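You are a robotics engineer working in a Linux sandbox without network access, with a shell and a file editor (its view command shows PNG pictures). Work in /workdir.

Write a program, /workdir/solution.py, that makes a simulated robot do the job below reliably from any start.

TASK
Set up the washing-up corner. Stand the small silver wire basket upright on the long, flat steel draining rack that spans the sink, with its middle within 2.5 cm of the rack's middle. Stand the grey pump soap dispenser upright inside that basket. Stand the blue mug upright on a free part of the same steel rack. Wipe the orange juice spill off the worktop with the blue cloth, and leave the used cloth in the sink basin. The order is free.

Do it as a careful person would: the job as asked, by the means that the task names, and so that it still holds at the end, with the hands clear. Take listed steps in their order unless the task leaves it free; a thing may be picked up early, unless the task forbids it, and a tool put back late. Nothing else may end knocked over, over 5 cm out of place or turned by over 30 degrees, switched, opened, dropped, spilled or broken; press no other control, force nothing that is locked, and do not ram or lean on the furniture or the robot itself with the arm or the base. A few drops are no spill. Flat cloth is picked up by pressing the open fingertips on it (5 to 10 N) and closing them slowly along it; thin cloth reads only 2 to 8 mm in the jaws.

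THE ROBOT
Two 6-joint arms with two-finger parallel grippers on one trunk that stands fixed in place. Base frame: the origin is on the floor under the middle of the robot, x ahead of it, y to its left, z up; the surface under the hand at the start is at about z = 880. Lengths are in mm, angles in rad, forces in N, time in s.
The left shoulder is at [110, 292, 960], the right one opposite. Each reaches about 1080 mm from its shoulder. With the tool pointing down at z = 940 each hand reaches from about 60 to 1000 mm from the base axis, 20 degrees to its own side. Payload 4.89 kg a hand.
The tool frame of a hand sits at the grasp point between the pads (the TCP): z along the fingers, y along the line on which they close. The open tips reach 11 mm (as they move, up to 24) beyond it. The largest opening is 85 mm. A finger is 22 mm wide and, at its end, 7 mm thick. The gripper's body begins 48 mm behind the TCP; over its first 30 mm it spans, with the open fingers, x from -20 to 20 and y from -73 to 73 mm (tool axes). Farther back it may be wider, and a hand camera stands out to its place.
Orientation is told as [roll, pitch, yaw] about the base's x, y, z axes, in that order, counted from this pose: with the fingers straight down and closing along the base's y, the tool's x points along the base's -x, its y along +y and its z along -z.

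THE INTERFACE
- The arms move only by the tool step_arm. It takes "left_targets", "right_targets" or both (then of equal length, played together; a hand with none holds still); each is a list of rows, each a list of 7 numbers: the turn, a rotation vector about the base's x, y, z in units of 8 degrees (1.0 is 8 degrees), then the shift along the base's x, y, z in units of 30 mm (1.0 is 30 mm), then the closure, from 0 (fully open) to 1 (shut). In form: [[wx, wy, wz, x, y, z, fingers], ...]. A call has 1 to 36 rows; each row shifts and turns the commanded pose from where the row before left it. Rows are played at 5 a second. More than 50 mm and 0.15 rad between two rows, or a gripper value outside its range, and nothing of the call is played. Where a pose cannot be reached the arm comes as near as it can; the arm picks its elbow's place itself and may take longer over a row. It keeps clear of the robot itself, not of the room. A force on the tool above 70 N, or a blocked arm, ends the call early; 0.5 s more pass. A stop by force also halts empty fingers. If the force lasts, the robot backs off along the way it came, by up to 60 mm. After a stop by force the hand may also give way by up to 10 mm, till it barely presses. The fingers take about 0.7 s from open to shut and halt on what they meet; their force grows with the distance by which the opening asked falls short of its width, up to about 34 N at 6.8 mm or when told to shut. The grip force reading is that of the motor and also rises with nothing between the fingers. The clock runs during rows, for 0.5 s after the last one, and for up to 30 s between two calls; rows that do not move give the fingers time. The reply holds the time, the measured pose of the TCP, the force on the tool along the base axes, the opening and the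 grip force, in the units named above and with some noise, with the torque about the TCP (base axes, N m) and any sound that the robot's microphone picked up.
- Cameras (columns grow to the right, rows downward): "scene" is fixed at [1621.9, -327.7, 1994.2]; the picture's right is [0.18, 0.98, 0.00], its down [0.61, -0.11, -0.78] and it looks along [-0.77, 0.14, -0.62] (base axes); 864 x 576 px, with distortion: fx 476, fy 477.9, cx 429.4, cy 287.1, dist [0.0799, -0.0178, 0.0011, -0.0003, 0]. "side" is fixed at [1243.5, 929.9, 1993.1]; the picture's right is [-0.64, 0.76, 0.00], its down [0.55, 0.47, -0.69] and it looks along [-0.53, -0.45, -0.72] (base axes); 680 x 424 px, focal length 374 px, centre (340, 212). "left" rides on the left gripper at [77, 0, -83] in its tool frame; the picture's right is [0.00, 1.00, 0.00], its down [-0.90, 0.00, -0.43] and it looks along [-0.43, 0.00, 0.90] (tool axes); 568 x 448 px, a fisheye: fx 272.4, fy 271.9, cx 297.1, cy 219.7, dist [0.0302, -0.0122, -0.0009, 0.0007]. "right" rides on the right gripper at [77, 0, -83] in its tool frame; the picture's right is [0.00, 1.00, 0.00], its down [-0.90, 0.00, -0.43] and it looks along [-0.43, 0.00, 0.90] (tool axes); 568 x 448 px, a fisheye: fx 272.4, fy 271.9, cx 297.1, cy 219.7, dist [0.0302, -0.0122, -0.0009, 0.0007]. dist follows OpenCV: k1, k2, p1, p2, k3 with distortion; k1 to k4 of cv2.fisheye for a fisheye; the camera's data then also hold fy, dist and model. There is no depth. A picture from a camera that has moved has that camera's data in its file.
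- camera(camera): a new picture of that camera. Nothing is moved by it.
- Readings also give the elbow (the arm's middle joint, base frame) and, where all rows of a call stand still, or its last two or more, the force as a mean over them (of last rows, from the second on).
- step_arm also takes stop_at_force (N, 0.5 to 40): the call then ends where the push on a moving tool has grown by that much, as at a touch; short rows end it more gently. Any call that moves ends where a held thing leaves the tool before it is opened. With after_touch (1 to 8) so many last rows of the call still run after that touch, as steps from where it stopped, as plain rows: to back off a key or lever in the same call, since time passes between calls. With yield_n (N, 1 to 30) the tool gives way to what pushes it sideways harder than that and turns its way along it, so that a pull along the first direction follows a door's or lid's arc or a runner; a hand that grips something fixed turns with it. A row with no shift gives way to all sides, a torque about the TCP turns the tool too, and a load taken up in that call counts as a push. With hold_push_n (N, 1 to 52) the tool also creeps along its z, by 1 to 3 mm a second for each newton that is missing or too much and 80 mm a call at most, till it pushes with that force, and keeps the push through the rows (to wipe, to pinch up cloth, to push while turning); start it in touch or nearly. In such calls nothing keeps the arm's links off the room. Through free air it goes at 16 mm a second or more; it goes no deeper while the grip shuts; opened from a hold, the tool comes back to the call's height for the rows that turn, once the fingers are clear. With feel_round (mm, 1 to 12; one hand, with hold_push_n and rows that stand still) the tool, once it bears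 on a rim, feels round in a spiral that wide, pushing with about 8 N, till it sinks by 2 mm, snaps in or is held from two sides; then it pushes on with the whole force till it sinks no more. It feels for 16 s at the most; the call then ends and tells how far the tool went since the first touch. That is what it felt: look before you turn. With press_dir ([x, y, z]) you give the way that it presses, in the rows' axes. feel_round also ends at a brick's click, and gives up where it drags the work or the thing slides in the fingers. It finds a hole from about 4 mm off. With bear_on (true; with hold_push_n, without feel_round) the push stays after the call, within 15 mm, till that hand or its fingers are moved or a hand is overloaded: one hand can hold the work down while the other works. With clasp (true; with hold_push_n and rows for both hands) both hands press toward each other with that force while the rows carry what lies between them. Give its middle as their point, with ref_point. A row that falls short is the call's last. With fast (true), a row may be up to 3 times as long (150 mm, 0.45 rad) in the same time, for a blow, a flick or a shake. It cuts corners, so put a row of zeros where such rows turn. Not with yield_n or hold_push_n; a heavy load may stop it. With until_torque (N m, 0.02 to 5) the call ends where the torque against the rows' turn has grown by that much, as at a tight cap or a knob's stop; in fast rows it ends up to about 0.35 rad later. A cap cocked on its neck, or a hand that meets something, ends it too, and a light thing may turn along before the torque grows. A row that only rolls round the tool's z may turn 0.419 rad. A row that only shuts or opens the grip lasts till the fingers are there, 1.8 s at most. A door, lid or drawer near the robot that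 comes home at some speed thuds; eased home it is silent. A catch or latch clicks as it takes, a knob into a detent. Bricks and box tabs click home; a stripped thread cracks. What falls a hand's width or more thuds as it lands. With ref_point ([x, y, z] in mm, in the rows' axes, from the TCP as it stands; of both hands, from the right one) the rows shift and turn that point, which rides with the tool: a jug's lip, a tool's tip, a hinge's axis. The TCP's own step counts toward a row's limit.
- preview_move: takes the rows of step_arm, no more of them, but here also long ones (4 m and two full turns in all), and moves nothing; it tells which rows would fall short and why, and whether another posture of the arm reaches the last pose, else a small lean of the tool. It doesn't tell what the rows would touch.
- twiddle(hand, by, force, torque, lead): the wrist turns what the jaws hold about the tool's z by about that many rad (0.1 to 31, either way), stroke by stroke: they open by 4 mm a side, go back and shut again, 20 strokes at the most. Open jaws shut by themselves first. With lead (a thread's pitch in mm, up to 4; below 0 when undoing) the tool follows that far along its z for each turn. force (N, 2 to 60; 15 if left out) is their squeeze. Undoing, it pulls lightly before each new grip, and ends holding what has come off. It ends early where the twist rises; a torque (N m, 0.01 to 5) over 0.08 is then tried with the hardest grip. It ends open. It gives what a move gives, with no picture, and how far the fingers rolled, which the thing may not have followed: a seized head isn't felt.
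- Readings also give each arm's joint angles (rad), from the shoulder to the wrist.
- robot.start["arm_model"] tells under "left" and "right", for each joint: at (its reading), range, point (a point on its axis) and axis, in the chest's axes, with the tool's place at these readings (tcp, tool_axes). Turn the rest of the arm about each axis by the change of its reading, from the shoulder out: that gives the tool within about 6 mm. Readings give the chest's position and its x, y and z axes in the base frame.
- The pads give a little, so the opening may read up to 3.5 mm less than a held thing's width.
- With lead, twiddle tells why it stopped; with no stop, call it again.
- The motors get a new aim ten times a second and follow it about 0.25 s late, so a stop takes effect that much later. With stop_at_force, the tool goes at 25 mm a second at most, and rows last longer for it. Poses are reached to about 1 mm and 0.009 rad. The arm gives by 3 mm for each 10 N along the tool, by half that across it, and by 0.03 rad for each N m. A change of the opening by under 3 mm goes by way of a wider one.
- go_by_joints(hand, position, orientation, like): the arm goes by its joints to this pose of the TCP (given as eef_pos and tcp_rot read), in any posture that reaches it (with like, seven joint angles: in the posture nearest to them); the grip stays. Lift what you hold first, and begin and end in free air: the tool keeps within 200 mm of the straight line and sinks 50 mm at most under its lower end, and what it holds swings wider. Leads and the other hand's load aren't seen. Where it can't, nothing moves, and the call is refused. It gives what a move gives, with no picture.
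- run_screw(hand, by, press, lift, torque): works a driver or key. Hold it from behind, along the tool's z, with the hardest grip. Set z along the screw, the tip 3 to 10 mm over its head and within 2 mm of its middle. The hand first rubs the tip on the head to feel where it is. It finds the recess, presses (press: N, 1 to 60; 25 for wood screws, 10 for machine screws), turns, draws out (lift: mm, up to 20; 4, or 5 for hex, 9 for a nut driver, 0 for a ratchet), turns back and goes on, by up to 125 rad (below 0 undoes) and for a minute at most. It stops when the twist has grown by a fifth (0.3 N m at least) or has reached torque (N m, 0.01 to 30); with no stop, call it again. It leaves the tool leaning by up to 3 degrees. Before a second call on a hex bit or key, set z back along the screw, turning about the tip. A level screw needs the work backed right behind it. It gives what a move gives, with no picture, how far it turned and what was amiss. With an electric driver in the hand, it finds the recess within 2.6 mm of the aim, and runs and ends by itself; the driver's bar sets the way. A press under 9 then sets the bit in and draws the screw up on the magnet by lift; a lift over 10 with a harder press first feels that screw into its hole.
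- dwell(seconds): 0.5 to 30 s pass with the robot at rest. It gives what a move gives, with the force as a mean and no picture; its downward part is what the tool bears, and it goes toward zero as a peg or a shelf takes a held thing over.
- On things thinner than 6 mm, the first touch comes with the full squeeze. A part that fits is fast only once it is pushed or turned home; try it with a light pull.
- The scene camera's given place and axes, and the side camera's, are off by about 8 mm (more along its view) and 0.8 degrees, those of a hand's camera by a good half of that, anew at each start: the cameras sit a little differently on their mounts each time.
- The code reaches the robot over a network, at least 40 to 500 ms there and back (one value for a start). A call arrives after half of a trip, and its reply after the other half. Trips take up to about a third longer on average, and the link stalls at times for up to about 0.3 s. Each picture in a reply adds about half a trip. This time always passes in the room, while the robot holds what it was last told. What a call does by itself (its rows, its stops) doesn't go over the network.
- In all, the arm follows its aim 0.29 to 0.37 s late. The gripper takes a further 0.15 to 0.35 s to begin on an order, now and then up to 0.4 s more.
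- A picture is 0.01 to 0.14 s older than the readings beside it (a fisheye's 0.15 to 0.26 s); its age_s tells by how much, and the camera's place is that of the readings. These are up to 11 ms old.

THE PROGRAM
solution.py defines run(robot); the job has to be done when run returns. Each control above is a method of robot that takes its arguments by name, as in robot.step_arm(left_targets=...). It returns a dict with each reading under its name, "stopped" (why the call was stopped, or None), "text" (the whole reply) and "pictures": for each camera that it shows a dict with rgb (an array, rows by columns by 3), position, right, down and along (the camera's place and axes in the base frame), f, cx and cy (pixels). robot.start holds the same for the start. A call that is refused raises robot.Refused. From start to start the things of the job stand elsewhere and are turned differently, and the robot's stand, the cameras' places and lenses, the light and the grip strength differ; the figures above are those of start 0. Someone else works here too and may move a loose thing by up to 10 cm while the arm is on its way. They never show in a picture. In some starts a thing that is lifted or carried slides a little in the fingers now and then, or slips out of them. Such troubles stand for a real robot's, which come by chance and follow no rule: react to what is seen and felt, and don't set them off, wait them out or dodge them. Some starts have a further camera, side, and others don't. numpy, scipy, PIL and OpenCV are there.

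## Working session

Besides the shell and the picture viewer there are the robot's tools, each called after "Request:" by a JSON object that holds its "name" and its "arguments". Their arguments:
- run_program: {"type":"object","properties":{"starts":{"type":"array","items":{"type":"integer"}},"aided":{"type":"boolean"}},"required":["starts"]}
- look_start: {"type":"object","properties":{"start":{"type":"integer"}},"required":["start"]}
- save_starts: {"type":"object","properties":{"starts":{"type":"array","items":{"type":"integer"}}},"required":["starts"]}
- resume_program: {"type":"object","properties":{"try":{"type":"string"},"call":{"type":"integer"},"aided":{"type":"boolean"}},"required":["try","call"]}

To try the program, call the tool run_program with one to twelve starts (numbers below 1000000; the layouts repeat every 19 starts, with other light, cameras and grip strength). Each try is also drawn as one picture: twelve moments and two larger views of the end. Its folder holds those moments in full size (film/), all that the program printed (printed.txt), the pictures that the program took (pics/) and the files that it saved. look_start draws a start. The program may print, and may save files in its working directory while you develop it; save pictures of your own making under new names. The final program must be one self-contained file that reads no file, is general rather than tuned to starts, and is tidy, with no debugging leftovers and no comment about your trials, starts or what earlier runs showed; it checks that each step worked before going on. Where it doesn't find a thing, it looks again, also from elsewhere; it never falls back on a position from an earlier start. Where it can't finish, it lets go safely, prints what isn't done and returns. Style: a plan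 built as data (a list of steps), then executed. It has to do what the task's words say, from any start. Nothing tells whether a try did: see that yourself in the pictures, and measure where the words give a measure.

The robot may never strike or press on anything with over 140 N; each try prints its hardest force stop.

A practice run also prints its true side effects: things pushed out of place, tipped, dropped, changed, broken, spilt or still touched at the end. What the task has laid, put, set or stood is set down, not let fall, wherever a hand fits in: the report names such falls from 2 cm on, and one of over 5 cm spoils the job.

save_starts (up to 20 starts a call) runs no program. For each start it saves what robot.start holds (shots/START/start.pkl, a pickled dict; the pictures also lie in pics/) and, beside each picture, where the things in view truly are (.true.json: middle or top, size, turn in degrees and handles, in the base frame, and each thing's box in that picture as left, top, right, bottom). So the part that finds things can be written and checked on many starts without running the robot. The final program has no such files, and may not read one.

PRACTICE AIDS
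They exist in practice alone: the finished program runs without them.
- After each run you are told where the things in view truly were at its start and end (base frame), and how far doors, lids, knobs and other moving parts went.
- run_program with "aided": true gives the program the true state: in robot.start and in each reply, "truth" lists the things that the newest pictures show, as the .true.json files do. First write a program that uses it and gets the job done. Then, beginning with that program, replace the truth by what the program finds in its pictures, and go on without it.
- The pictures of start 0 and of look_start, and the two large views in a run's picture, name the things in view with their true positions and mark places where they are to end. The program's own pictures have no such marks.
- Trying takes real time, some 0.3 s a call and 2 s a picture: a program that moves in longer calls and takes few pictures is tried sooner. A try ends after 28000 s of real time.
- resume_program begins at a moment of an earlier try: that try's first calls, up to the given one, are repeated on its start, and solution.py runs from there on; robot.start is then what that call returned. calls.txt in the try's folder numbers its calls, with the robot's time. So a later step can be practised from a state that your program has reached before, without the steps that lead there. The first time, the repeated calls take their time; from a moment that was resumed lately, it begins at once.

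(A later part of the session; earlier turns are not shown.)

```bash
cd /workdir; sed -n 760,1280p solution.py
```

```text
        """Whether a place lies in a rectangle that is given in a thing's frame."""
        return thing in self.poses and all(np.abs(apply(inv(self.poses[thing]), place)[:2] - middle) < half_size)

    def floor_under(self, place, thing=None):
        """The height at which a thing comes to rest at this place."""
        if self.within(RACK, place, (245, 300), middle=(0, 385)):
            return BASIN_FLOOR
        floor = RACK_FLOOR if thing is RACK or self.within(RACK, place, (245, 75)) else WORKTOP
        return floor + 5 * (thing is DISPENSER and self.within(BASKET, place, (60, 25)))

    def blank(self, views, thing, points):
        """The views without what these points, given in a thing's frame, enclose."""
        return [view.without(points, self.poses[thing]) for view in views] if thing in self.poses else views

    def search(self, thing, views, area, believed=None):
        """Notes where these views show the thing in this area, or else forgets it."""
        rough = [(pose, self.floor_under(place_of(pose), thing))
                 for floor in (WORKTOP, RACK_FLOOR) for pose in candidates(thing, views, area, floor)]
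        pose = best_fit(thing, views, [at_height(pose, z) for pose, z in rough if abs(pose[2, 3] - z) < 10], believed)
        if pose is None:
            self.poses.pop(thing, None)
        else:
            self.poses[thing] = orient(thing, self.blank(views, RACK, FLASK), pose)

    def look_at(self, place):
        """Two views of a place from well above and from different sides."""
        views = []
        for options in ([(0, 0), (0, 15), (0, 30), (0, 45)], [(-70, 25), (-45, 35), (-30, 45)]):
            poses = [self.arm.viewpoint(place, yaw, slant) for yaw, slant in options]
            self.arm.rise()
            self.arm.travel(next((pose for pose in poses if self.arm.reaches(pose)), poses[-1]))
            views.append(self.arm.look())
        return views

    def locate(self, thing):
        """Finds a thing anew, and with it the things near it; returns the views that show it."""
        for _ in range(2):
            middle = self.pose(thing)
            views = self.look_at(place_of(middle))
            near = {one: self.poses[one] for one in THINGS if one in self.poses and gap(self.poses[one], middle)[0] < 200}
            for one, pose in near.items():
                self.search(one, views, around(place_of(pose), STRAY), None if one is self.doubted else pose)
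            self.doubted = None
            if thing in self.poses:
                if any(one not in self.poses for one in near):
                    self.survey()
                return views
        raise Setback(f'the {thing.name} is not to be seen from close by')

    def pose(self, thing):
        if thing not in self.poses:
            self.survey()
        if thing not in self.poses:
            raise Setback(f'the {thing.name} is not to be seen')
        return self.poses[thing]

    def patch(self, name):
        if not self.patches[name]:
            self.survey()
        if not self.patches[name]:
            raise Setback(f'the {name} is not to be seen')
        return self.patches[name]

    def confirm(self, thing, view, leeway=8):
        """Sharpens a thing's pose with a close view, or finds that it is no longer there."""
        old = self.poses[thing]
        pose = best_fit(thing, [view], candidates(thing, [view], around(place_of(old), STRAY), old[2, 3], 5), old)
        if pose is None or gap(pose, old)[0] > leeway:
            self.doubted = thing
            raise Setback(f'the {thing.name} is no longer where it was')
        self.poses[thing] = min((pose @ turn('z', yaw) for yaw in range(0, 360, thing.period)),
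                                key=lambda turned: gap(turned, old)[1])

    def search_cloth(self, views, area, z):
        """Notes and returns the widest blue patch that is not the mug or the flask, or None."""
        views = self.blank(self.blank(views, RACK, FLASK), MUG, MUG.points)
        self.patches['cloth'] = widest_patch(views, 'blue', area, z, least_radius=22)
        return self.patches['cloth']

    def columns(self, *but):
        """The tops of columns that fill the fittings and all known things but these."""
        tops = [apply(pose, FITTINGS if thing is RACK else thing.points[::2])
                for thing, pose in self.poses.items() if thing is RACK or thing not in but]
        return np.concatenate([np.zeros((0, 3)), *tops])


# ---------------------------------------------------------------- moving rigid things

class Carrier:
    """Picks rigid things up and sets them down, watching how they sit in the fingers."""

    def __init__(self, arm, scene):
        self.arm, self.scene = arm, scene
        self.thing = None             # in the fingers
        self.in_hand = None           # its pose in the tool frame
        self.origin = None            # its pose before it was picked up
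        self.homes = {}               # where each thing was picked up first
        self.tried = []               # poses of the hand at which it has got no hold

    def hand_for(self, pose):
        return pose @ inv(self.in_hand)

    def choose(self, options, margin=15):
        """Of (cost, poses of the hand, result) the cheapest result whose poses are well within reach."""
        for _, poses, result in sorted(options, key=lambda option: option[0]):
            if -135 <= yaw_of(poses[0]) <= 120 and self.arm.reaches(*poses, shift(margin) @ poses[-1]):
                return result
        raise Setback('it is out of reach')

    def choose_grasp(self, thing):
        pose, columns, options = self.scene.pose(thing), self.scene.columns(thing), []
        for grasp, cost in thing.grasps:
            hand = pose @ grasp
            way = [hand @ shift(z=-back) for back in np.linspace(thing.standoffs[0], 0, 5)]
            way += [shift(z=rise) @ near for near in (way[0], hand) for rise in (40, 80)]
            cost += crowding(hand_balls(thing.opening), way, columns) + 0.1 * abs(yaw_of(hand) + 20)
            cost += 100 * max(0.0, -hand[0, 2]) + 20 * max(0.0, hand[1, 2])
            cost += 300 * sum(gap(hand, old)[0] < 15 and abs(hand[:3, 1] @ old[:3, 1]) > 0.85 for old in self.tried)
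            options.append((cost, [way[0], hand, way[-1]], grasp))
        return self.choose(options)

    def pick(self, thing):
        """Takes hold of a thing that has just been located, looking again on the way, and lifts it."""
        arm, scene = self.arm, self.scene
        grasp = self.choose_grasp(thing)

        def standoff(back):
            return scene.poses[thing] @ grasp @ shift(z=-back)

        self.tried.append(standoff(0))
        arm.grip(thing.opening)
        arm.travel(at_height(standoff(thing.standoffs[0]), SAFE_HEIGHT))
        for back, leeway in zip(thing.standoffs, (25, 8, 8)):
            arm.approach(standoff(back))
            scene.confirm(thing, arm.look(), leeway)
        arm.settle(standoff(thing.standoffs[-1]))
        arm.approach(standoff(0))
        self.thing, self.in_hand, self.origin = thing, inv(grasp), scene.poses[thing]
        self.homes.setdefault(thing, self.origin)
        arm.grip(0)
        self.check_width()
        self.tried.clear()
        arm.move(shift(z=CARRY_HEIGHT - self.origin[2, 3]) @ arm.pose, 15)
        self.check_hold(slide=18, swing=9)

    def check_width(self):
        if not self.thing.widths[0] <= self.arm.opening <= self.thing.widths[1]:
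            raise Setback(f'the {self.thing.name} is not properly between the fingers')

    def check_hold(self, slide=25, swing=15):
        """Measures how the thing sits in the fingers now; returns the view."""
        self.check_width()
        view = self.arm.look()
        pose = fit_in_hand(self.thing, view, view.hand @ self.in_hand)
        slid, swung = gap(pose, view.hand @ self.in_hand)
        seen = support(self.thing.body, [view], pose) > 1.2 * self.thing.least_support
        if seen:
            self.in_hand = inv(view.hand) @ pose
        if not seen or slid > slide or swung > swing:
            raise Setback(f'the {self.thing.name} has slipped in the fingers')
        return view

    def load_balls(self):
        points = apply(self.in_hand, self.thing.points[::6])
        return np.concatenate([hand_balls(self.arm.opening), np.column_stack([points, np.full(len(points), 4)])])

    def route(self, endings, *ignored):
        """The best way, low if there is room, that ends in one of these lists of hand poses."""
        start, balls, columns, options = self.arm.pose, self.load_balls(), self.scene.columns(self.thing, *ignored), []
        for ending in endings:
            ways = [[*ending], [shift(z=200) @ start, shift(z=200) @ ending[0], *ending]]
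            ways += [[shift(130 * np.cos(a), 130 * np.sin(a)) @ start, *ending] for a in np.radians(range(90, 271, 45))]
            for way in ways:
                poses = [step for a, b in zip([start, *way], way) for step in between(a, b, 40)]
                options.append((4 * len(poses) + crowding(balls, poses[2:] or poses, columns), way))
        return min(options, key=lambda option: option[0])[1]

    def choose_spot(self, base, spots):
        columns, options = self.scene.columns(self.thing, base), []
        for spot in spots:
            hand = self.hand_for(self.scene.poses[base] @ spot)
            way = [hand, shift(z=110) @ hand]
            options.append((0.3 * abs(yaw_of(hand)) + crowding(self.load_balls(), way, columns), way, spot))
        return self.choose(options)

    def place(self, base, spots):
        """Carries the thing over one of these spots on the base, and sets it down there."""
        arm, scene, thing = self.arm, self.scene, self.thing
        spot = self.choose_spot(base, spots)

        def hover():
            return self.hand_for(at_height(scene.poses[base] @ spot, CARRY_HEIGHT))

        endings = [[shift(back, -130) @ hover(), hover()] for back in (-110, -190)]
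        for pose in self.route(endings, base)[:-1]:
            arm.move(pose, 30)
        view = self.check_hold()
        if base is not RACK:
            scene.confirm(base, view.without(thing.points, view.hand @ self.in_hand))
        for _ in range(3):
            arm.move(hover(), 30)
            self.check_hold()
            if max(gap(arm.pose, hover())) < 5:
                break
        arm.settle(hover())
        goal = self.hand_for(scene.poses[base] @ spot)
        touched = self.lower(goal)
        if not touched or arm.pose[2, 3] > goal[2, 3] + 22:
            arm.move(hover(), 15)
            raise Setback(f'the {thing.name} does not come to rest where it should')
        self.release()

    def lower(self, goal):
        """Lowers the thing till it touches, at most a little below this pose of the hand."""
        force = 2.5 + 0.6 * self.thing.weight
        return self.arm.feel(shift(z=18) @ goal, force) or self.arm.feel(shift(z=-22) @ goal, force, pace=2.5)

    def release(self):
        arm, thing = self.arm, self.thing
        pose = arm.pose @ self.in_hand
        floor = self.scene.floor_under(place_of(pose), thing)
        self.scene.poses[thing] = shift(*place_of(pose)[:2], floor) @ turn('z', yaw_of(pose))
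        self.thing = None
        arm.grip(thing.opening)
        arm.move(arm.pose @ shift(z=-thing.standoffs[-2]), 20)

    def put_back(self):
        """Lets go of any thing in the fingers; if it hangs, only once it stands where it stood."""
        arm, thing = self.arm, self.thing
        if thing is None:
            return
        lifted = (arm.pose @ self.in_hand)[2, 3] > self.origin[2, 3] + 3 or arm.load() > 0.5
        if lifted and arm.opening > 1.5 and arm.load() > 0.4 * thing.weight:
            if np.linalg.norm((place_of(arm.pose @ self.in_hand) - place_of(self.origin))[:2]) > 70:
                arm.move(shift(z=40) @ arm.pose, 15)
                for pose in self.route([[self.hand_for(at_height(self.origin, CARRY_HEIGHT + 40))]]):
                    arm.move(pose, 25)
            self.stand_where_it_hangs()
        self.scene.doubted = thing
        self.release()

    def empty_basket(self):
        """Takes the dispenser back to where it first stood if it is in the basket."""
        scene = self.scene
        if DISPENSER in self.homes and scene.within(BASKET, place_of(scene.pose(DISPENSER)), (60, 25)):
            self.pick(DISPENSER)
            self.origin = self.homes[DISPENSER]
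            self.put_back()
            scene.locate(BASKET)

    def stand_where_it_hangs(self):
        """Lowers the thing onto its lowest edge and tips it upright about that edge."""
        arm, force = self.arm, 2.5 + 0.6 * self.thing.weight
        arm.feel(shift(z=self.origin[2, 3] - 25 - (arm.pose @ self.in_hand)[2, 3]) @ arm.pose, force, pace=3)
        view = arm.look()
        pose = fit_in_hand(self.thing, view, view.hand @ self.in_hand)
        if tilt_of(pose) > 6 and support(self.thing.body, [view], pose) > self.thing.least_support:
            points = apply(pose, self.thing.points)
            lowest = points[points[:, 2] < points[:, 2].min() + 3].mean(0)
            pivot = lowest + pose[:3, 2] * (self.origin[2, 3] - lowest[2]) / pose[2, 2]
            righting = nudges([0, 0, 0, *rotation_between(pose, turn('z', yaw_of(pose)))])[0]
            arm.move(shift(*pivot + 3 * UP) @ righting @ shift(*-pivot) @ arm.pose, 8)
            arm.feel(shift(z=-25) @ arm.pose, force, pace=2.5)
            self.in_hand = inv(view.hand) @ pose


# ---------------------------------------------------------------- the cloth

class Wiper:
    """Pinches up the cloth, wipes with it and lays it down."""

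    def __init__(self, arm, scene):
        self.arm, self.scene = arm, scene
        self.origin = None            # where the cloth lay, as long as it is held

    @property
    def holding(self):
        return self.origin is not None

    def check_hold(self):
        view = self.arm.look()
        ahead = view.project([(x, y, 20) for x in (15, 25, 35) for y in (-12, 0, 12)], view.hand)
        if self.arm.opening < 1 or view.sample(view.pale, ahead).mean() > 0.6:
            self.release()
            raise Setback('the cloth is not in the fingers')

    def release(self):
        place = place_of(self.arm.pose)
        self.scene.patches['cloth'] = Patch(np.r_[place[:2], self.scene.floor_under(place) + CLOTH_HEIGHT])
        self.origin = None
        self.arm.grip(70)

    def pick(self):
        arm, scene = self.arm, self.scene
        place = scene.patch('cloth').middle
        scene.search_cloth(scene.look_at(place), around(place, 220), place[2])
        place = scene.patch('cloth').middle
        arm.grip(85)
        arm.travel(hand_pose((*place[:2], SAFE_HEIGHT)))
        for height in (130, 55):
            arm.approach(hand_pose(place + height * UP))
            if Map(around(place, 18), 4.0).share([arm.look()], 'blue', place[2]).mean() < 0.8:
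                raise Setback('the cloth is no longer where it was')
        if not arm.feel(hand_pose(place - 15 * UP), 5) or arm.pose[2, 3] > place[2] + 40:
            raise Setback('the fingertips do not come down on the cloth')
        arm.pinch(7)
        self.origin = place - CLOTH_HEIGHT * UP
        arm.move(shift(z=100) @ arm.pose, 20)
        arm.move(hand_pose((*place[:2], WORKTOP + 245)), 30)
        self.check_hold()

    def carry(self, pose):
        """Takes the cloth there, picking it up first if need be."""
        if not self.holding:
            self.pick()
        self.arm.move(at_height(self.arm.pose, max(self.arm.pose[2, 3], pose[2, 3])), 30)
        self.arm.move(at_height(pose, self.arm.pose[2, 3]), 35)
        self.check_hold()

    def wipe(self, cells):
        """Rubs the cloth to and fro over these places on the worktop."""
        arm, (low, high) = self.arm, (cells.min(0), cells.max(0))
        lanes = np.linspace(low[0], high[0], 2 * int((high[0] - low[0]) / 30 + 1) + 1)[1::2]
        ends = (low[1] - 25, high[1] + 15)
        corners = [(x, y) for x in lanes for y in (*ends, ends[0])]
        self.carry(hand_pose((*corners[0], WORKTOP + 240)))
        arm.move(hand_pose((*corners[0], WORKTOP + 70)), 25)
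        if not arm.feel(hand_pose((*corners[0], WORKTOP + 10)), 4):
            raise Setback('the cloth does not meet the worktop')
        arm.play(arm.rows([arm.pose] * 2), hold_push_n=6)
        for corner in corners[1:]:
            arm.play(arm.rows(between(arm.pose, hand_pose((*corner, arm.pose[2, 3])), 12)), hold_push_n=6)
        arm.move(at_height(arm.pose, WORKTOP + 270), 30)

    def lay_down(self, place):
        """Lowers the cloth till it lies at this place, and lets go."""
        arm = self.arm
        self.carry(hand_pose((*place[:2], SAFE_HEIGHT), lean=-8))
        arm.move(at_height(arm.pose, WORKTOP + 70), 30)
        if not arm.feel(at_height(arm.pose, place[2]), 4) or arm.pose[2, 3] > place[2] + 90:
            raise Setback('the cloth does not come to lie where it should')
        self.release()
        arm.move(shift(z=120) @ arm.pose, 20)
        arm.rise()

    def put_back(self):
        if self.holding:
            self.lay_down(self.origin)


# ---------------------------------------------------------------- the plan

class Job:
    def __init__(self, robot):
        self.arm, self.idle_arm = Arm(robot, 'left'), Arm(robot, 'right')
        self.scene = Scene(self.arm)
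        self.carrier, self.wiper = Carrier(self.arm, self.scene), Wiper(self.arm, self.scene)


@dataclass
class Step:
    """A part of the job: `do` works towards it, and `holds` looks whether it is reached."""
    text: str
    attempts = 5
    done = False

    def carry_out(self, job):
        self.done = False
        for _ in range(self.attempts):
            try:
                job.carrier.put_back()
                self.do(job)
                self.done = self.holds(job)
            except Setback as setback:
                print(f'{self.text}: {setback}')
            if self.done:
                return


class Survey(Step):
    def do(self, job):
        job.idle_arm.travel(hand_pose((330, -680, WORKTOP + 400)))
        job.arm.grip(85)
        job.scene.survey()
        job.scene.locate(RACK)

    def holds(self, job):
        return job.scene.complete()


@dataclass
class Stand(Step):
    thing: Thing
    base: Thing
    spots: list                   # poses on the base to choose from
    middle: tuple                 # of the oval on the base in which it has to end
    radii: tuple
    after: Step = None            # the step that has to be done first
    set_down = False              # there by the hand, rather than fallen into place

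    def carry_out(self, job):
        if self.after is None or self.after.done:
            super().carry_out(job)

    def do(self, job):
        job.wiper.put_back()
        job.scene.pose(self.base)
        if not (self.holds(job) and self.set_down):
            self.set_down = False
            if self.thing is BASKET:
                job.carrier.empty_basket()
            job.carrier.pick(self.thing)
            job.carrier.place(self.base, self.spots)
            self.set_down = True

    def holds(self, job):
        return self.shows_in(job.scene.locate(self.thing), job.scene.poses)

    def shows_in(self, views, poses):
        if self.thing not in poses or self.base not in poses:
            return False
        pose = refine(self.thing.body, views, poses[self.thing], (2, 2, 3, 2, 2, 1), shift(z=50))
        x, y, z = apply(inv(poses[self.base]), place_of(pose))
        return tilt_of(pose) < 8 and abs(z) < 14 and np.linalg.norm(np.subtract((x, y), self.middle) / self.radii) < 1


class Wipe(Step):
    left = None                   # the places where juice was seen after wiping

    def do(self, job):
        job.wiper.wipe(job.scene.patch('spill').cells if self.left is None else self.left)

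    def holds(self, job):
        spill = job.scene.patch('spill')
        grid = Map((spill.cells.min(0) - 35, spill.cells.max(0) + 35), 2.0)
        for side in (270, -270):
            job.arm.travel(hand_pose((spill.middle[0], spill.middle[1] + side, SAFE_HEIGHT)))
            view = job.arm.look()
            orange, pale = (grid.share([view], colour, WORKTOP) > 0.5 for colour in ('orange', 'pale'))
            if orange.sum() * grid.cell ** 2 > 40:
                self.left = grid.places(orange)
                return False
            if pale.mean() > 0.9:
                return True
        return False


@dataclass
class Stow(Step):
    place: tuple                  # in the rack's frame

    def do(self, job):
        scene = job.scene
        if job.wiper.holding or scene.floor_under(scene.patch('cloth').middle) != BASIN_FLOOR:
            job.wiper.lay_down(apply(scene.pose(RACK), self.place))

    def holds(self, job):
        place = job.scene.patch('cloth').middle
        job.arm.travel(job.arm.viewpoint(place, 0, 0))
        cloth = job.scene.search_cloth([job.arm.look()], around(place, 120), place[2])
        return cloth is not None and job.scene.floor_under(cloth.middle) == BASIN_FLOOR


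@dataclass
class Review(Step):
    steps: list
    attempts = 2

    def do(self, job):
        for step in dropwhile(lambda step: step.done, self.steps):
            step.carry_out(job)

    def holds(self, job):
        views = job.scene.locate(RACK)
        for step in self.steps:
            step.done = step.shows_in(views, job.scene.poses)
        return all(step.done for step in self.steps)


class Withdraw(Step):
    def do(self, job):
        job.wiper.put_back()
        job.arm.rise()

    def holds(self, job):
        return job.arm.pose[2, 3] > SAFE_HEIGHT - 20


def make_plan():
    basket = Stand('stand the basket in the middle of the rack', BASKET, RACK,
                   [turn('z', yaw) for yaw in (0, 180)], middle=(0, 0), radii=(17, 17))
    dispenser = Stand('stand the soap dispenser in the basket', DISPENSER, BASKET,
                      [shift(20, 0, 5) @ turn('z', yaw) for yaw in range(0, 360, 90)],
                      middle=(0, 0), radii=(55, 20), after=basket)
    mug = Stand('stand the mug on a free part of the rack', MUG, RACK,
                [shift(-165) @ turn('z', yaw) for yaw in range(0, 360, 10)], middle=(-165, 0), radii=(60, 35))
    return [
        Survey('find the things'),
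        basket,
        dispenser,
        mug,
        Wipe('wipe the spill off with the cloth'),
        Stow('leave the cloth in the sink basin', (-95, 280, BASIN_FLOOR - RACK_FLOOR)),
        Review('see that all still stands on the rack', [basket, dispenser, mug]),
        Withdraw('leave the hands empty and clear'),
    ]


def run(robot):
    job, plan = Job(robot), make_plan()
    for step in plan:
        step.carry_out(job)
    for step in plan:
        if not step.done:
            print(f'Not done: {step.text}')
```

Request:
{"name": "run_program", "arguments": {"starts": [200,201,202,203,204,205,206,207,208,209,210,211]}}

```text
start 200: the program ran to its end; ended at 468 s after 216 calls; force stops 0; side effects: none; picture: runs/019_start200/film.png
truly, at the start (base frame, mm): wire sponge basket top [460.0, 93.0, 884.0], turned -90.0 degrees; wire draining rack top [687.0, 545.0, 849.0], turned -90.0 degrees; soap dispenser middle [370.0, 20.0, 959.0], turned -90.0 degrees; mug middle [762.0, 267.0, 927.0], turned 100.0 degrees; dish cloth middle [449.0, -184.0, 896.0], its own corners [[412.0, -139.0, 881.0], [379.0, -215.0, 881.0], [521.0, -233.0, 881.0], [525.0, -63.0, 892.0]], 29% lying open; sink top [590.0, 880.0, 683.0], turned -90.0 degrees; soap pump middle [366.0, 20.0, 1073.0], slid to -0.0 (shut 0.0, open 12.0); pump collar middle [370.0, 20.0, 973.0], turned -90.0 degrees; sponge middle [510.0, 350.0, 896.0]; bottle brush middle [553.0, 150.0, 912.0], turned -90.0 degrees; dish brush middle [557.0, -180.0, 900.0], turned -91.0 degrees; side plate middle [690.0, 60.0, 890.0], turned -90.0 degrees; scouring pad middle [645.0, 245.0, 885.0], turned -86.0 degrees; spray bottle trigger middle [879.0, 66.0, 1105.0], turned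 to -0.0 degrees (shut 0.0, open 20.0); yellow cover release button middle [844.0, 237.0, 1078.0], slid to -0.0 (shut 0.0, open 3.0); tumbler middle [692.0, -300.0, 950.0], turned -90.0 degrees
truly, at the end (base frame, mm): wire sponge basket top [721.0, 548.0, 854.0], turned 0.0 degrees; wire draining rack top [687.0, 545.0, 849.0], turned -90.0 degrees; soap dispenser middle [703.0, 549.0, 934.0], turned 1.0 degrees; mug middle [509.0, 558.0, 897.0], turned 130.0 degrees; dish cloth middle [572.0, 827.0, 702.0], its own corners [[515.0, 880.0, 685.0], [524.0, 821.0, 686.0], [612.0, 786.0, 683.0], [615.0, 834.0, 684.0]], 17% lying open; sink top [590.0, 880.0, 683.0], turned -90.0 degrees; soap pump middle [703.0, 545.0, 1048.0], slid to -0.0 (shut 0.0, open 12.0); pump collar middle [703.0, 549.0, 948.0], turned 1.0 degrees; outer shelf hook middle [837.0, 708.0, 1036.0], slid to 0.0 (shut 0.0, open -15.0); inner shelf hook middle [837.0, 748.0, 1036.0], slid to 0.0 (shut 0.0, open -40.0); steel flask middle [867.0, 630.0, 1021.0], turned -89.0 degrees; green spout cover middle [830.0, 846.0, 1057.0], turned to 175.9 degrees (shut 0.0, open 176.0); spout seal middle [878.0, 743.0, 1027.0], turned -90.0 degrees; sealing ring middle [885.0, 741.0, 1024.0], turned -90.0 degrees; tap spout middle [774.0, 934.0, 1063.0], turned to 0.0 degrees (shut 0.0, open -50.0); flask lid with green cover middle [889.0, 845.0, 1044.0], turned -91.0 degrees
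truly, parts that move: soap pump slides from 0 (shut) to 12 (open) mm: -0 at the start, -0 to -0 on the way, -0 at the end; spray bottle trigger turns from 0 (shut) to 20 (open) degrees: -0 at the start, -0 to -0 on the way, -0 at the end; yellow cover release button slides from 0 (shut) to 3 (open) mm: -0 at the start, -0 to -0 on the way, -0 at the end; yellow spout cover turns from 0 (shut) to 176 (open) degrees: -0 at the start, -0 to -0 on the way, -0 at the end; outer shelf hook slides from 0 (shut) to -15 (open) mm: 0 at the start, 0 to 0 on the way, 0 at the end; bottle holder slides from 0 (shut) to 350 (open) mm: 0.1 at the start, 0.1 to 0.1 on the way, 0.1 at the end; inner shelf hook slides from 0 (shut) to -40 (open) mm: 0 at the start, 0 to 0 on the way, 0 at the end; green spout cover turns from 0 (shut) to 176 (open) degrees: 175.9 at the start, 175.9 to 175.9 on the way, 175.9 at the end

start 201: the program ran to its end; ended at 422 s after 233 calls; force stops 0; side effects: none; picture: runs/019_start201/film.png
truly, at the start (base frame, mm): wire sponge basket top [403.0, 133.0, 884.0], turned -90.0 degrees; wire draining rack top [687.0, 545.0, 849.0], turned -90.0 degrees; soap dispenser middle [370.0, 20.0, 959.0], turned -90.0 degrees; mug middle [826.0, 383.0, 927.0], turned 4.0 degrees; dish cloth middle [449.0, -184.0, 896.0], its own corners [[412.0, -139.0, 881.0], [379.0, -215.0, 881.0], [521.0, -233.0, 881.0], [525.0, -63.0, 892.0]], 29% lying open; sink top [590.0, 880.0, 683.0], turned -90.0 degrees; soap pump middle [366.0, 20.0, 1073.0], slid to -0.0 (shut 0.0, open 12.0); pump collar middle [370.0, 20.0, 973.0], turned -90.0 degrees; sponge middle [510.0, 350.0, 896.0]; dish brush middle [557.0, -180.0, 900.0], turned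 -91.0 degrees; bottle brush middle [553.0, 150.0, 912.0], turned -90.0 degrees; steel flask middle [867.0, 630.0, 1021.0], turned -89.0 degrees; outer shelf hook middle [837.0, 708.0, 1036.0], slid to 0.0 (shut 0.0, open -15.0); inner shelf hook middle [837.0, 748.0, 1036.0], slid to 0.0 (shut 0.0, open -40.0); side plate middle [690.0, 60.0, 890.0], turned -90.0 degrees; scouring pad middle [645.0, 245.0, 885.0], turned -86.0 degrees
truly, at the end (base frame, mm): wire sponge basket top [720.0, 547.0, 854.0], turned 0.0 degrees; wire draining rack top [687.0, 545.0, 849.0], turned -90.0 degrees; soap dispenser middle [704.0, 547.0, 934.0], turned 0.0 degrees; mug middle [532.0, 560.0, 897.0], turned 53.0 degrees; dish cloth middle [575.0, 834.0, 701.0], its own corners [[516.0, 890.0, 685.0], [530.0, 829.0, 687.0], [618.0, 801.0, 684.0], [611.0, 836.0, 683.0]], 17% lying open; sink top [590.0, 880.0, 683.0], turned -90.0 degrees; soap pump middle [704.0, 543.0, 1048.0], slid to -0.0 (shut 0.0, open 12.0); pump collar middle [704.0, 547.0, 948.0], turned 0.0 degrees; outer shelf hook middle [837.0, 708.0, 1036.0], slid to 0.0 (shut 0.0, open -15.0); steel flask middle [867.0, 630.0, 1021.0], turned -89.0 degrees; inner shelf hook middle [837.0, 748.0, 1036.0], slid to 0.0 (shut 0.0, open -40.0); green spout cover middle [830.0, 846.0, 1057.0], turned to 175.9 degrees (shut 0.0, open 176.0); spout seal middle [878.0, 743.0, 1027.0], turned -90.0 degrees; sealing ring middle [885.0, 741.0, 1024.0], turned -90.0 degrees; tap spout middle [774.0, 934.0, 1063.0], turned to 0.0 degrees (shut 0.0, open -50.0); flask lid with green cover middle [889.0, 845.0, 1044.0], turned -91.0 degrees
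truly, parts that move: soap pump slides from 0 (shut) to 12 (open) mm: -0 at the start, -0 to -0 on the way, -0 at the end; outer shelf hook slides from 0 (shut) to -15 (open) mm: 0 at the start, 0 to 0 on the way, 0 at the end; inner shelf hook slides from 0 (shut) to -40 (open) mm: 0 at the start, 0 to 0 on the way, 0 at the end; yellow cover release button slides from 0 (shut) to 3 (open) mm: -0 at the start, -0 to -0 on the way, -0 at the end; yellow spout cover turns from 0 (shut) to 176 (open) degrees: -0 at the start, -0 to -0 on the way, -0 at the end; bottle holder slides from 0 (shut) to 350 (open) mm: 0.1 at the start, 0.1 to 0.1 on the way, 0.1 at the end; spray bottle trigger turns from 0 (shut) to 20 (open) degrees: -0 at the start, -0 to -0 on the way, -0 at the end; green spout cover turns from 0 (shut) to 176 (open) degrees: 175.9 at the start, 175.9 to 175.9 on the way, 175.9 at the end
stand the mug on a free part of the rack: the mug is no longer where it was

start 202: the program ran to its end; ended at 392 s after 209 calls; force stops 0; side effects: none; picture: runs/019_start202/film.png
truly, at the start (base frame, mm): wire sponge basket top [354.0, 123.0, 884.0], turned -90.0 degrees; wire draining rack top [686.0, 545.0, 849.0], turned -90.0 degrees; soap dispenser middle [370.0, 20.0, 959.0], turned -90.0 degrees; mug middle [836.0, 379.0, 927.0], turned -138.0 degrees; dish cloth middle [449.0, -184.0, 896.0], its own corners [[412.0, -139.0, 881.0], [379.0, -215.0, 881.0], [521.0, -233.0, 881.0], [525.0, -63.0, 892.0]], 29% lying open; sink top [590.0, 880.0, 683.0], turned -90.0 degrees; soap pump middle [366.0, 20.0, 1073.0], slid to -0.0 (shut 0.0, open 12.0); pump collar middle [370.0, 20.0, 973.0], turned -90.0 degrees; sponge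 middle [510.0, 350.0, 896.0]; bottle brush middle [553.0, 150.0, 912.0], turned -90.0 degrees; side plate middle [690.0, 60.0, 890.0], turned -90.0 degrees; dish brush middle [557.0, -180.0, 900.0], turned -91.0 degrees; scouring pad middle [645.0, 245.0, 885.0], turned -86.0 degrees; steel flask middle [867.0, 630.0, 1021.0], turned -89.0 degrees; outer shelf hook middle [836.0, 708.0, 1036.0], slid to 0.0 (shut 0.0, open -15.0); spray bottle trigger middle [879.0, 66.0, 1105.0], turned to -0.0 degrees (shut 0.0, open 20.0)
truly, at the end (base frame, mm): wire sponge basket top [721.0, 548.0, 854.0], turned 0.0 degrees; wire draining rack top [687.0, 545.0, 849.0], turned -90.0 degrees; soap dispenser middle [704.0, 548.0, 934.0], turned 0.0 degrees; mug middle [506.0, 545.0, 897.0], turned 177.0 degrees; dish cloth middle [567.0, 831.0, 703.0], its own corners [[487.0, 887.0, 686.0], [514.0, 824.0, 685.0], [613.0, 783.0, 683.0], [606.0, 837.0, 683.0]], 16% lying open; sink top [590.0, 880.0, 683.0], turned -90.0 degrees; soap pump middle [704.0, 544.0, 1048.0], slid to -0.0 (shut 0.0, open 12.0); pump collar middle [704.0, 548.0, 948.0], turned 0.0 degrees; outer shelf hook middle [836.0, 708.0, 1036.0], slid to 0.0 (shut 0.0, open -15.0); inner shelf hook middle [836.0, 748.0, 1036.0], slid to 0.0 (shut 0.0, open -40.0); steel flask middle [867.0, 630.0, 1021.0], turned -89.0 degrees; green spout cover middle [830.0, 847.0, 1057.0], turned to 175.9 degrees (shut 0.0, open 176.0); spout seal middle [878.0, 743.0, 1027.0], turned -90.0 degrees; sealing ring middle [884.0, 741.0, 1024.0], turned -90.0 degrees; tap spout middle [773.0, 934.0, 1063.0], turned to 0.0 degrees (shut 0.0, open -50.0); flask lid with green cover middle [889.0, 846.0, 1044.0], turned -91.0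 degrees
truly, parts that move: soap pump slides from 0 (shut) to 12 (open) mm: -0 at the start, -0 to -0 on the way, -0 at the end; outer shelf hook slides from 0 (shut) to -15 (open) mm: 0 at the start, 0 to 0 on the way, 0 at the end; spray bottle trigger turns from 0 (shut) to 20 (open) degrees: -0 at the start, -0 to -0 on the way, -0 at the end; inner shelf hook slides from 0 (shut) to -40 (open) mm: 0 at the start, 0 to 0 on the way, 0 at the end; yellow cover release button slides from 0 (shut) to 3 (open) mm: -0 at the start, -0 to -0 on the way, -0 at the end; yellow spout cover turns from 0 (shut) to 176 (open) degrees: -0 at the start, -0 to -0 on the way, -0 at the end; bottle holder slides from 0 (shut) to 350 (open) mm: 0.1 at the start, 0.1 to 0.1 on the way, 0.1 at the end; green spout cover turns from 0 (shut) to 176 (open) degrees: 175.9 at the start, 175.9 to 175.9 on the way, 175.9 at the end

start 203: the program ran to its end; ended at 422 s after 219 calls; force stops 0; side effects: none; picture: runs/019_start203/film.png
truly, at the start (base frame, mm): wire sponge basket top [459.0, 8.0, 884.0], turned -90.0 degrees; wire draining rack top [687.0, 545.0, 849.0], turned -90.0 degrees; soap dispenser middle [370.0, 20.0, 959.0], turned -90.0 degrees; mug middle [768.0, 369.0, 927.0], turned 84.0 degrees; dish cloth middle [449.0, -184.0, 896.0], its own corners [[412.0, -139.0, 881.0], [379.0, -215.0, 881.0], [521.0, -233.0, 881.0], [525.0, -63.0, 892.0]], 29% lying open; sink top [590.0, 880.0, 683.0], turned -90.0 degrees; soap pump middle [366.0, 20.0, 1073.0], slid to -0.0 (shut 0.0, open 12.0); pump collar middle [370.0, 20.0, 973.0], turned -90.0 degrees; sponge middle [510.0, 350.0, 896.0]; dish brush middle [557.0, -180.0, 900.0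], turned -91.0 degrees; bottle brush middle [553.0, 150.0, 912.0], turned -90.0 degrees; scouring pad middle [645.0, 245.0, 885.0], turned -86.0 degrees
truly, at the end (base frame, mm): wire sponge basket top [720.0, 549.0, 854.0], turned -1.0 degrees; wire draining rack top [687.0, 545.0, 849.0], turned -90.0 degrees; soap dispenser middle [703.0, 551.0, 934.0], turned -2.0 degrees; mug middle [502.0, 545.0, 897.0], turned -176.0 degrees; dish cloth middle [571.0, 829.0, 701.0], its own corners [[509.0, 904.0, 685.0], [530.0, 837.0, 685.0], [627.0, 808.0, 683.0], [604.0, 826.0, 683.0]], 18% lying open; sink top [590.0, 880.0, 683.0], turned -90.0 degrees; soap pump middle [703.0, 547.0, 1048.0], slid to -0.0 (shut 0.0, open 12.0); pump collar middle [703.0, 551.0, 948.0], turned -2.0 degrees; outer shelf hook middle [837.0, 708.0, 1036.0], slid to 0.0 (shut 0.0, open -15.0); steel flask middle [867.0, 630.0, 1021.0], turned -89.0 degrees; inner shelf hook middle [837.0, 748.0, 1036.0], slid to 0.0 (shut 0.0, open -40.0); green spout cover middle [830.0, 846.0, 1057.0], turned to 175.9 degrees (shut 0.0, open 176.0); spout seal middle [878.0, 743.0, 1027.0], turned -90.0 degrees; sealing ring middle [885.0, 741.0, 1024.0], turned -90.0 degrees; tap spout middle [774.0, 934.0, 1063.0], turned to 0.0 degrees (shut 0.0, open -50.0); flask lid with green cover middle [889.0, 845.0, 1044.0], turned -91.0 degrees
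truly, parts that move: soap pump slides from 0 (shut) to 12 (open) mm: -0 at the start, -0 to -0 on the way, -0 at the end; yellow cover release button slides from 0 (shut) to 3 (open) mm: -0 at the start, -0 to -0 on the way, -0 at the end; yellow spout cover turns from 0 (shut) to 176 (open) degrees: -0 at the start, -0 to -0 on the way, -0 at the end; outer shelf hook slides from 0 (shut) to -15 (open) mm: 0 at the start, 0 to 0 on the way, 0 at the end; bottle holder slides from 0 (shut) to 350 (open) mm: 0.1 at the start, 0.1 to 0.1 on the way, 0.1 at the end; inner shelf hook slides from 0 (shut) to -40 (open) mm: 0 at the start, 0 to 0 on the way, 0 at the end; spray bottle trigger turns from 0 (shut) to 20 (open) degrees: -0 at the start, -0 to -0 on the way, -0 at the end; green spout cover turns from 0 (shut) to 176 (open) degrees: 175.9 at the start, 175.9 to 175.9 on the way, 175.9 at the end

start 204: the program ran to its end; ended at 446 s after 225 calls; force stops 0; side effects: none; picture: runs/019_start204/film.png
truly, at the start (base frame, mm): wire sponge basket top [410.0, 76.0, 884.0], turned -90.0 degrees; wire draining rack top [687.0, 495.0, 849.0], turned -90.0 degrees; soap dispenser middle [370.0, -30.0, 959.0], turned -90.0 degrees; mug middle [809.0, 341.0, 927.0], turned -8.0 degrees; dish cloth middle [449.0, -234.0, 896.0], its own corners [[412.0, -189.0, 881.0], [379.0, -265.0, 881.0], [521.0, -283.0, 881.0], [525.0, -113.0, 892.0]], 29% lying open; sink top [590.0, 830.0, 683.0], turned -90.0 degrees; soap pump middle [366.0, -30.0, 1073.0], slid to -0.0 (shut 0.0, open 12.0); pump collar middle [370.0, -30.0, 973.0], turned -90.0 degrees; steel flask middle [867.0, 580.0, 1021.0], turned -89.0 degrees; outer shelf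 hook middle [837.0, 658.0, 1036.0], slid to 0.0 (shut 0.0, open -15.0); bottle brush middle [553.0, 100.0, 912.0], turned -90.0 degrees; inner shelf hook middle [837.0, 698.0, 1036.0], slid to 0.0 (shut 0.0, open -40.0); sponge middle [510.0, 300.0, 896.0]; spout seal middle [878.0, 693.0, 1027.0], turned -90.0 degrees; sealing ring middle [885.0, 691.0, 1024.0], turned -90.0 degrees; green spout cover middle [830.0, 796.0, 1057.0], turned to 175.9 degrees (shut 0.0, open 176.0)
truly, at the end (base frame, mm): wire sponge basket top [721.0, 498.0, 854.0], turned 0.0 degrees; wire draining rack top [687.0, 495.0, 849.0], turned -90.0 degrees; soap dispenser middle [705.0, 498.0, 934.0], turned -1.0 degrees; mug middle [533.0, 485.0, 897.0], turned -37.0 degrees; dish cloth middle [576.0, 781.0, 704.0], its own corners [[512.0, 827.0, 685.0], [531.0, 770.0, 686.0], [611.0, 745.0, 683.0], [612.0, 784.0, 683.0]], 14% lying open; sink top [590.0, 830.0, 683.0], turned -90.0 degrees; soap pump middle [705.0, 494.0, 1048.0], slid to -0.0 (shut 0.0, open 12.0); pump collar middle [705.0, 498.0, 948.0], turned -1.0 degrees; outer shelf hook middle [837.0, 658.0, 1036.0], slid to 0.0 (shut 0.0, open -15.0); steel flask middle [867.0, 580.0, 1021.0], turned -89.0 degrees; inner shelf hook middle [837.0, 698.0, 1036.0], slid to 0.0 (shut 0.0, open -40.0); green spout cover middle [830.0, 796.0, 1057.0], turned to 175.9 degrees (shut 0.0, open 176.0); spout seal middle [878.0, 693.0, 1027.0], turned -90.0 degrees; sealing ring middle [885.0, 691.0, 1024.0], turned -90.0 degrees; tap spout middle [774.0, 884.0, 1063.0], turned to 0.0 degrees (shut 0.0, open -50.0); flask lid with green cover middle [889.0, 795.0, 1044.0], turned -91.0 degrees
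truly, parts that move: soap pump slides from 0 (shut) to 12 (open) mm: -0 at the start, -0 to -0 on the way, -0 at the end; outer shelf hook slides from 0 (shut) to -15 (open) mm: 0 at the start, 0 to 0 on the way, 0 at the end; inner shelf hook slides from 0 (shut) to -40 (open) mm: 0 at the start, 0 to 0 on the way, 0 at the end; green spout cover turns from 0 (shut) to 176 (open) degrees: 175.9 at the start, 175.9 to 175.9 on the way, 175.9 at the end; bottle holder slides from 0 (shut) to 350 (open) mm: 0.1 at the start, 0.1 to 0.1 on the way, 0.1 at the end; tap spout turns from 0 (shut) to -50 (open) degrees: 0 at the start, 0 to 0 on the way, 0 at the end; yellow cover release button slides from 0 (shut) to 3 (open) mm: -0 at the start, -0 to -0 on the way, -0 at the end; yellow spout cover turns from 0 (shut) to 176 (open) degrees: -0 at the start, -0 to -0 on the way, -0 at the end

start 205: the program ran to its end; ended at 466 s after 224 calls; force stops 0; side effects: none; picture: runs/019_start205/film.png
truly, at the start (base frame, mm): wire sponge basket top [334.0, 107.0, 884.0], turned -90.0 degrees; wire draining rack top [686.0, 545.0, 849.0], turned -90.0 degrees; soap dispenser middle [370.0, 20.0, 959.0], turned -90.0 degrees; mug middle [770.0, 302.0, 927.0], turned -90.0 degrees; dish cloth middle [449.0, -184.0, 896.0], its own corners [[412.0, -139.0, 881.0], [379.0, -215.0, 881.0], [521.0, -233.0, 881.0], [525.0, -63.0, 892.0]], 29% lying open; sink top [590.0, 880.0, 683.0], turned -90.0 degrees; soap pump middle [366.0, 20.0, 1073.0], slid to -0.0 (shut 0.0, open 12.0); pump collar middle [370.0, 20.0, 973.0], turned -90.0 degrees; sponge middle [510.0, 350.0, 896.0]; bottle brush middle [553.0, 150.0, 912.0], turned -90.0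 degrees; side plate middle [690.0, 60.0, 890.0], turned -90.0 degrees; dish brush middle [557.0, -180.0, 900.0], turned -91.0 degrees; scouring pad middle [645.0, 245.0, 885.0], turned -86.0 degrees; spray bottle trigger middle [879.0, 66.0, 1105.0], turned to -0.0 degrees (shut 0.0, open 20.0); yellow cover release button middle [844.0, 237.0, 1078.0], slid to -0.0 (shut 0.0, open 3.0); steel flask middle [867.0, 630.0, 1021.0], turned -89.0 degrees
truly, at the end (base frame, mm): wire sponge basket top [721.0, 549.0, 854.0], turned 0.0 degrees; wire draining rack top [687.0, 545.0, 849.0], turned -90.0 degrees; soap dispenser middle [702.0, 550.0, 934.0], turned -1.0 degrees; mug middle [534.0, 536.0, 897.0], turned -40.0 degrees; dish cloth middle [578.0, 840.0, 703.0], its own corners [[524.0, 890.0, 685.0], [531.0, 817.0, 685.0], [647.0, 818.0, 682.0], [607.0, 847.0, 683.0]], 16% lying open; sink top [590.0, 880.0, 683.0], turned -90.0 degrees; soap pump middle [702.0, 546.0, 1048.0], slid to -0.0 (shut 0.0, open 12.0); pump collar middle [702.0, 550.0, 948.0], turned -1.0 degrees; outer shelf hook middle [836.0, 708.0, 1036.0], slid to 0.0 (shut 0.0, open -15.0); steel flask middle [867.0, 630.0, 1021.0], turned -89.0 degrees; inner shelf hook middle [836.0, 748.0, 1036.0], slid to 0.0 (shut 0.0, open -40.0); green spout cover middle [830.0, 847.0, 1057.0], turned to 175.9 degrees (shut 0.0, open 176.0); spout seal middle [878.0, 743.0, 1027.0], turned -90.0 degrees; sealing ring middle [884.0, 741.0, 1024.0], turned -90.0 degrees; tap spout middle [773.0, 934.0, 1063.0], turned to 0.0 degrees (shut 0.0, open -50.0); flask lid with green cover middle [889.0, 846.0, 1044.0], turned -91.0 degrees
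truly, parts that move: soap pump slides from 0 (shut) to 12 (open) mm: -0 at the start, -0 to -0 on the way, -0 at the end; spray bottle trigger turns from 0 (shut) to 20 (open) degrees: -0 at the start, -0 to -0 on the way, -0 at the end; yellow cover release button slides from 0 (shut) to 3 (open) mm: -0 at the start, -0 to -0 on the way, -0 at the end; yellow spout cover turns from 0 (shut) to 176 (open) degrees: -0 at the start, -0 to -0 on the way, -0 at the end; outer shelf hook slides from 0 (shut) to -15 (open) mm: 0 at the start, 0 to 0 on the way, 0 at the end; bottle holder slides from 0 (shut) to 350 (open) mm: 0.1 at the start, 0.1 to 0.1 on the way, 0.1 at the end; inner shelf hook slides from 0 (shut) to -40 (open) mm: 0 at the start, 0 to 0 on the way, 0 at the end; green spout cover turns from 0 (shut) to 176 (open) degrees: 175.9 at the start, 175.9 to 175.9 on the way, 175.9 at the end

start 206: the program ran to its end; ended at 393 s after 221 calls; force stops 0; side effects: none; picture: runs/019_start206/film.png
truly, at the start (base frame, mm): wire sponge basket top [457.0, 43.0, 884.0], turned -90.0 degrees; wire draining rack top [686.0, 545.0, 849.0], turned -90.0 degrees; soap dispenser middle [370.0, 20.0, 959.0], turned -90.0 degrees; mug middle [883.0, 384.0, 927.0], turned -88.0 degrees; dish cloth middle [449.0, -184.0, 896.0], its own corners [[412.0, -139.0, 881.0], [379.0, -215.0, 881.0], [521.0, -233.0, 881.0], [525.0, -63.0, 892.0]], 29% lying open; sink top [590.0, 880.0, 683.0], turned -90.0 degrees; soap pump middle [366.0, 20.0, 1073.0], slid to -0.0 (shut 0.0, open 12.0); pump collar middle [370.0, 20.0, 973.0], turned -90.0 degrees; dish brush middle [557.0, -180.0, 900.0], turned -91.0 degrees; sponge middle [510.0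, 350.0, 896.0]; bottle brush middle [553.0, 150.0, 912.0], turned -90.0 degrees; side plate middle [690.0, 60.0, 890.0], turned -90.0 degrees; steel flask middle [867.0, 630.0, 1021.0], turned -89.0 degrees; scouring pad middle [645.0, 245.0, 885.0], turned -86.0 degrees; tumbler middle [692.0, -300.0, 950.0], turned -90.0 degrees; yellow cover release button middle [844.0, 237.0, 1078.0], slid to -0.0 (shut 0.0, open 3.0)
truly, at the end (base frame, mm): wire sponge basket top [721.0, 547.0, 854.0], turned 0.0 degrees; wire draining rack top [687.0, 545.0, 849.0], turned -90.0 degrees; soap dispenser middle [704.0, 549.0, 934.0], turned -1.0 degrees; mug middle [530.0, 530.0, 897.0], turned -53.0 degrees; dish cloth middle [570.0, 830.0, 704.0], its own corners [[505.0, 877.0, 685.0], [520.0, 819.0, 685.0], [621.0, 801.0, 683.0], [606.0, 832.0, 683.0]], 17% lying open; sink top [590.0, 880.0, 683.0], turned -90.0 degrees; soap pump middle [704.0, 544.0, 1048.0], slid to -0.0 (shut 0.0, open 12.0); pump collar middle [704.0, 549.0, 948.0], turned -1.0 degrees; outer shelf hook middle [836.0, 708.0, 1036.0], slid to 0.0 (shut 0.0, open -15.0); steel flask middle [867.0, 630.0, 1021.0], turned -89.0 degrees; inner shelf hook middle [836.0, 748.0, 1036.0], slid to 0.0 (shut 0.0, open -40.0); green spout cover middle [830.0, 847.0, 1057.0], turned to 175.9 degrees (shut 0.0, open 176.0); spout seal middle [878.0, 743.0, 1027.0], turned -90.0 degrees; sealing ring middle [884.0, 741.0, 1024.0], turned -90.0 degrees; tap spout middle [773.0, 934.0, 1063.0], turned to 0.0 degrees (shut 0.0, open -50.0); flask lid with green cover middle [889.0, 846.0, 1044.0], turned -91.0 degrees
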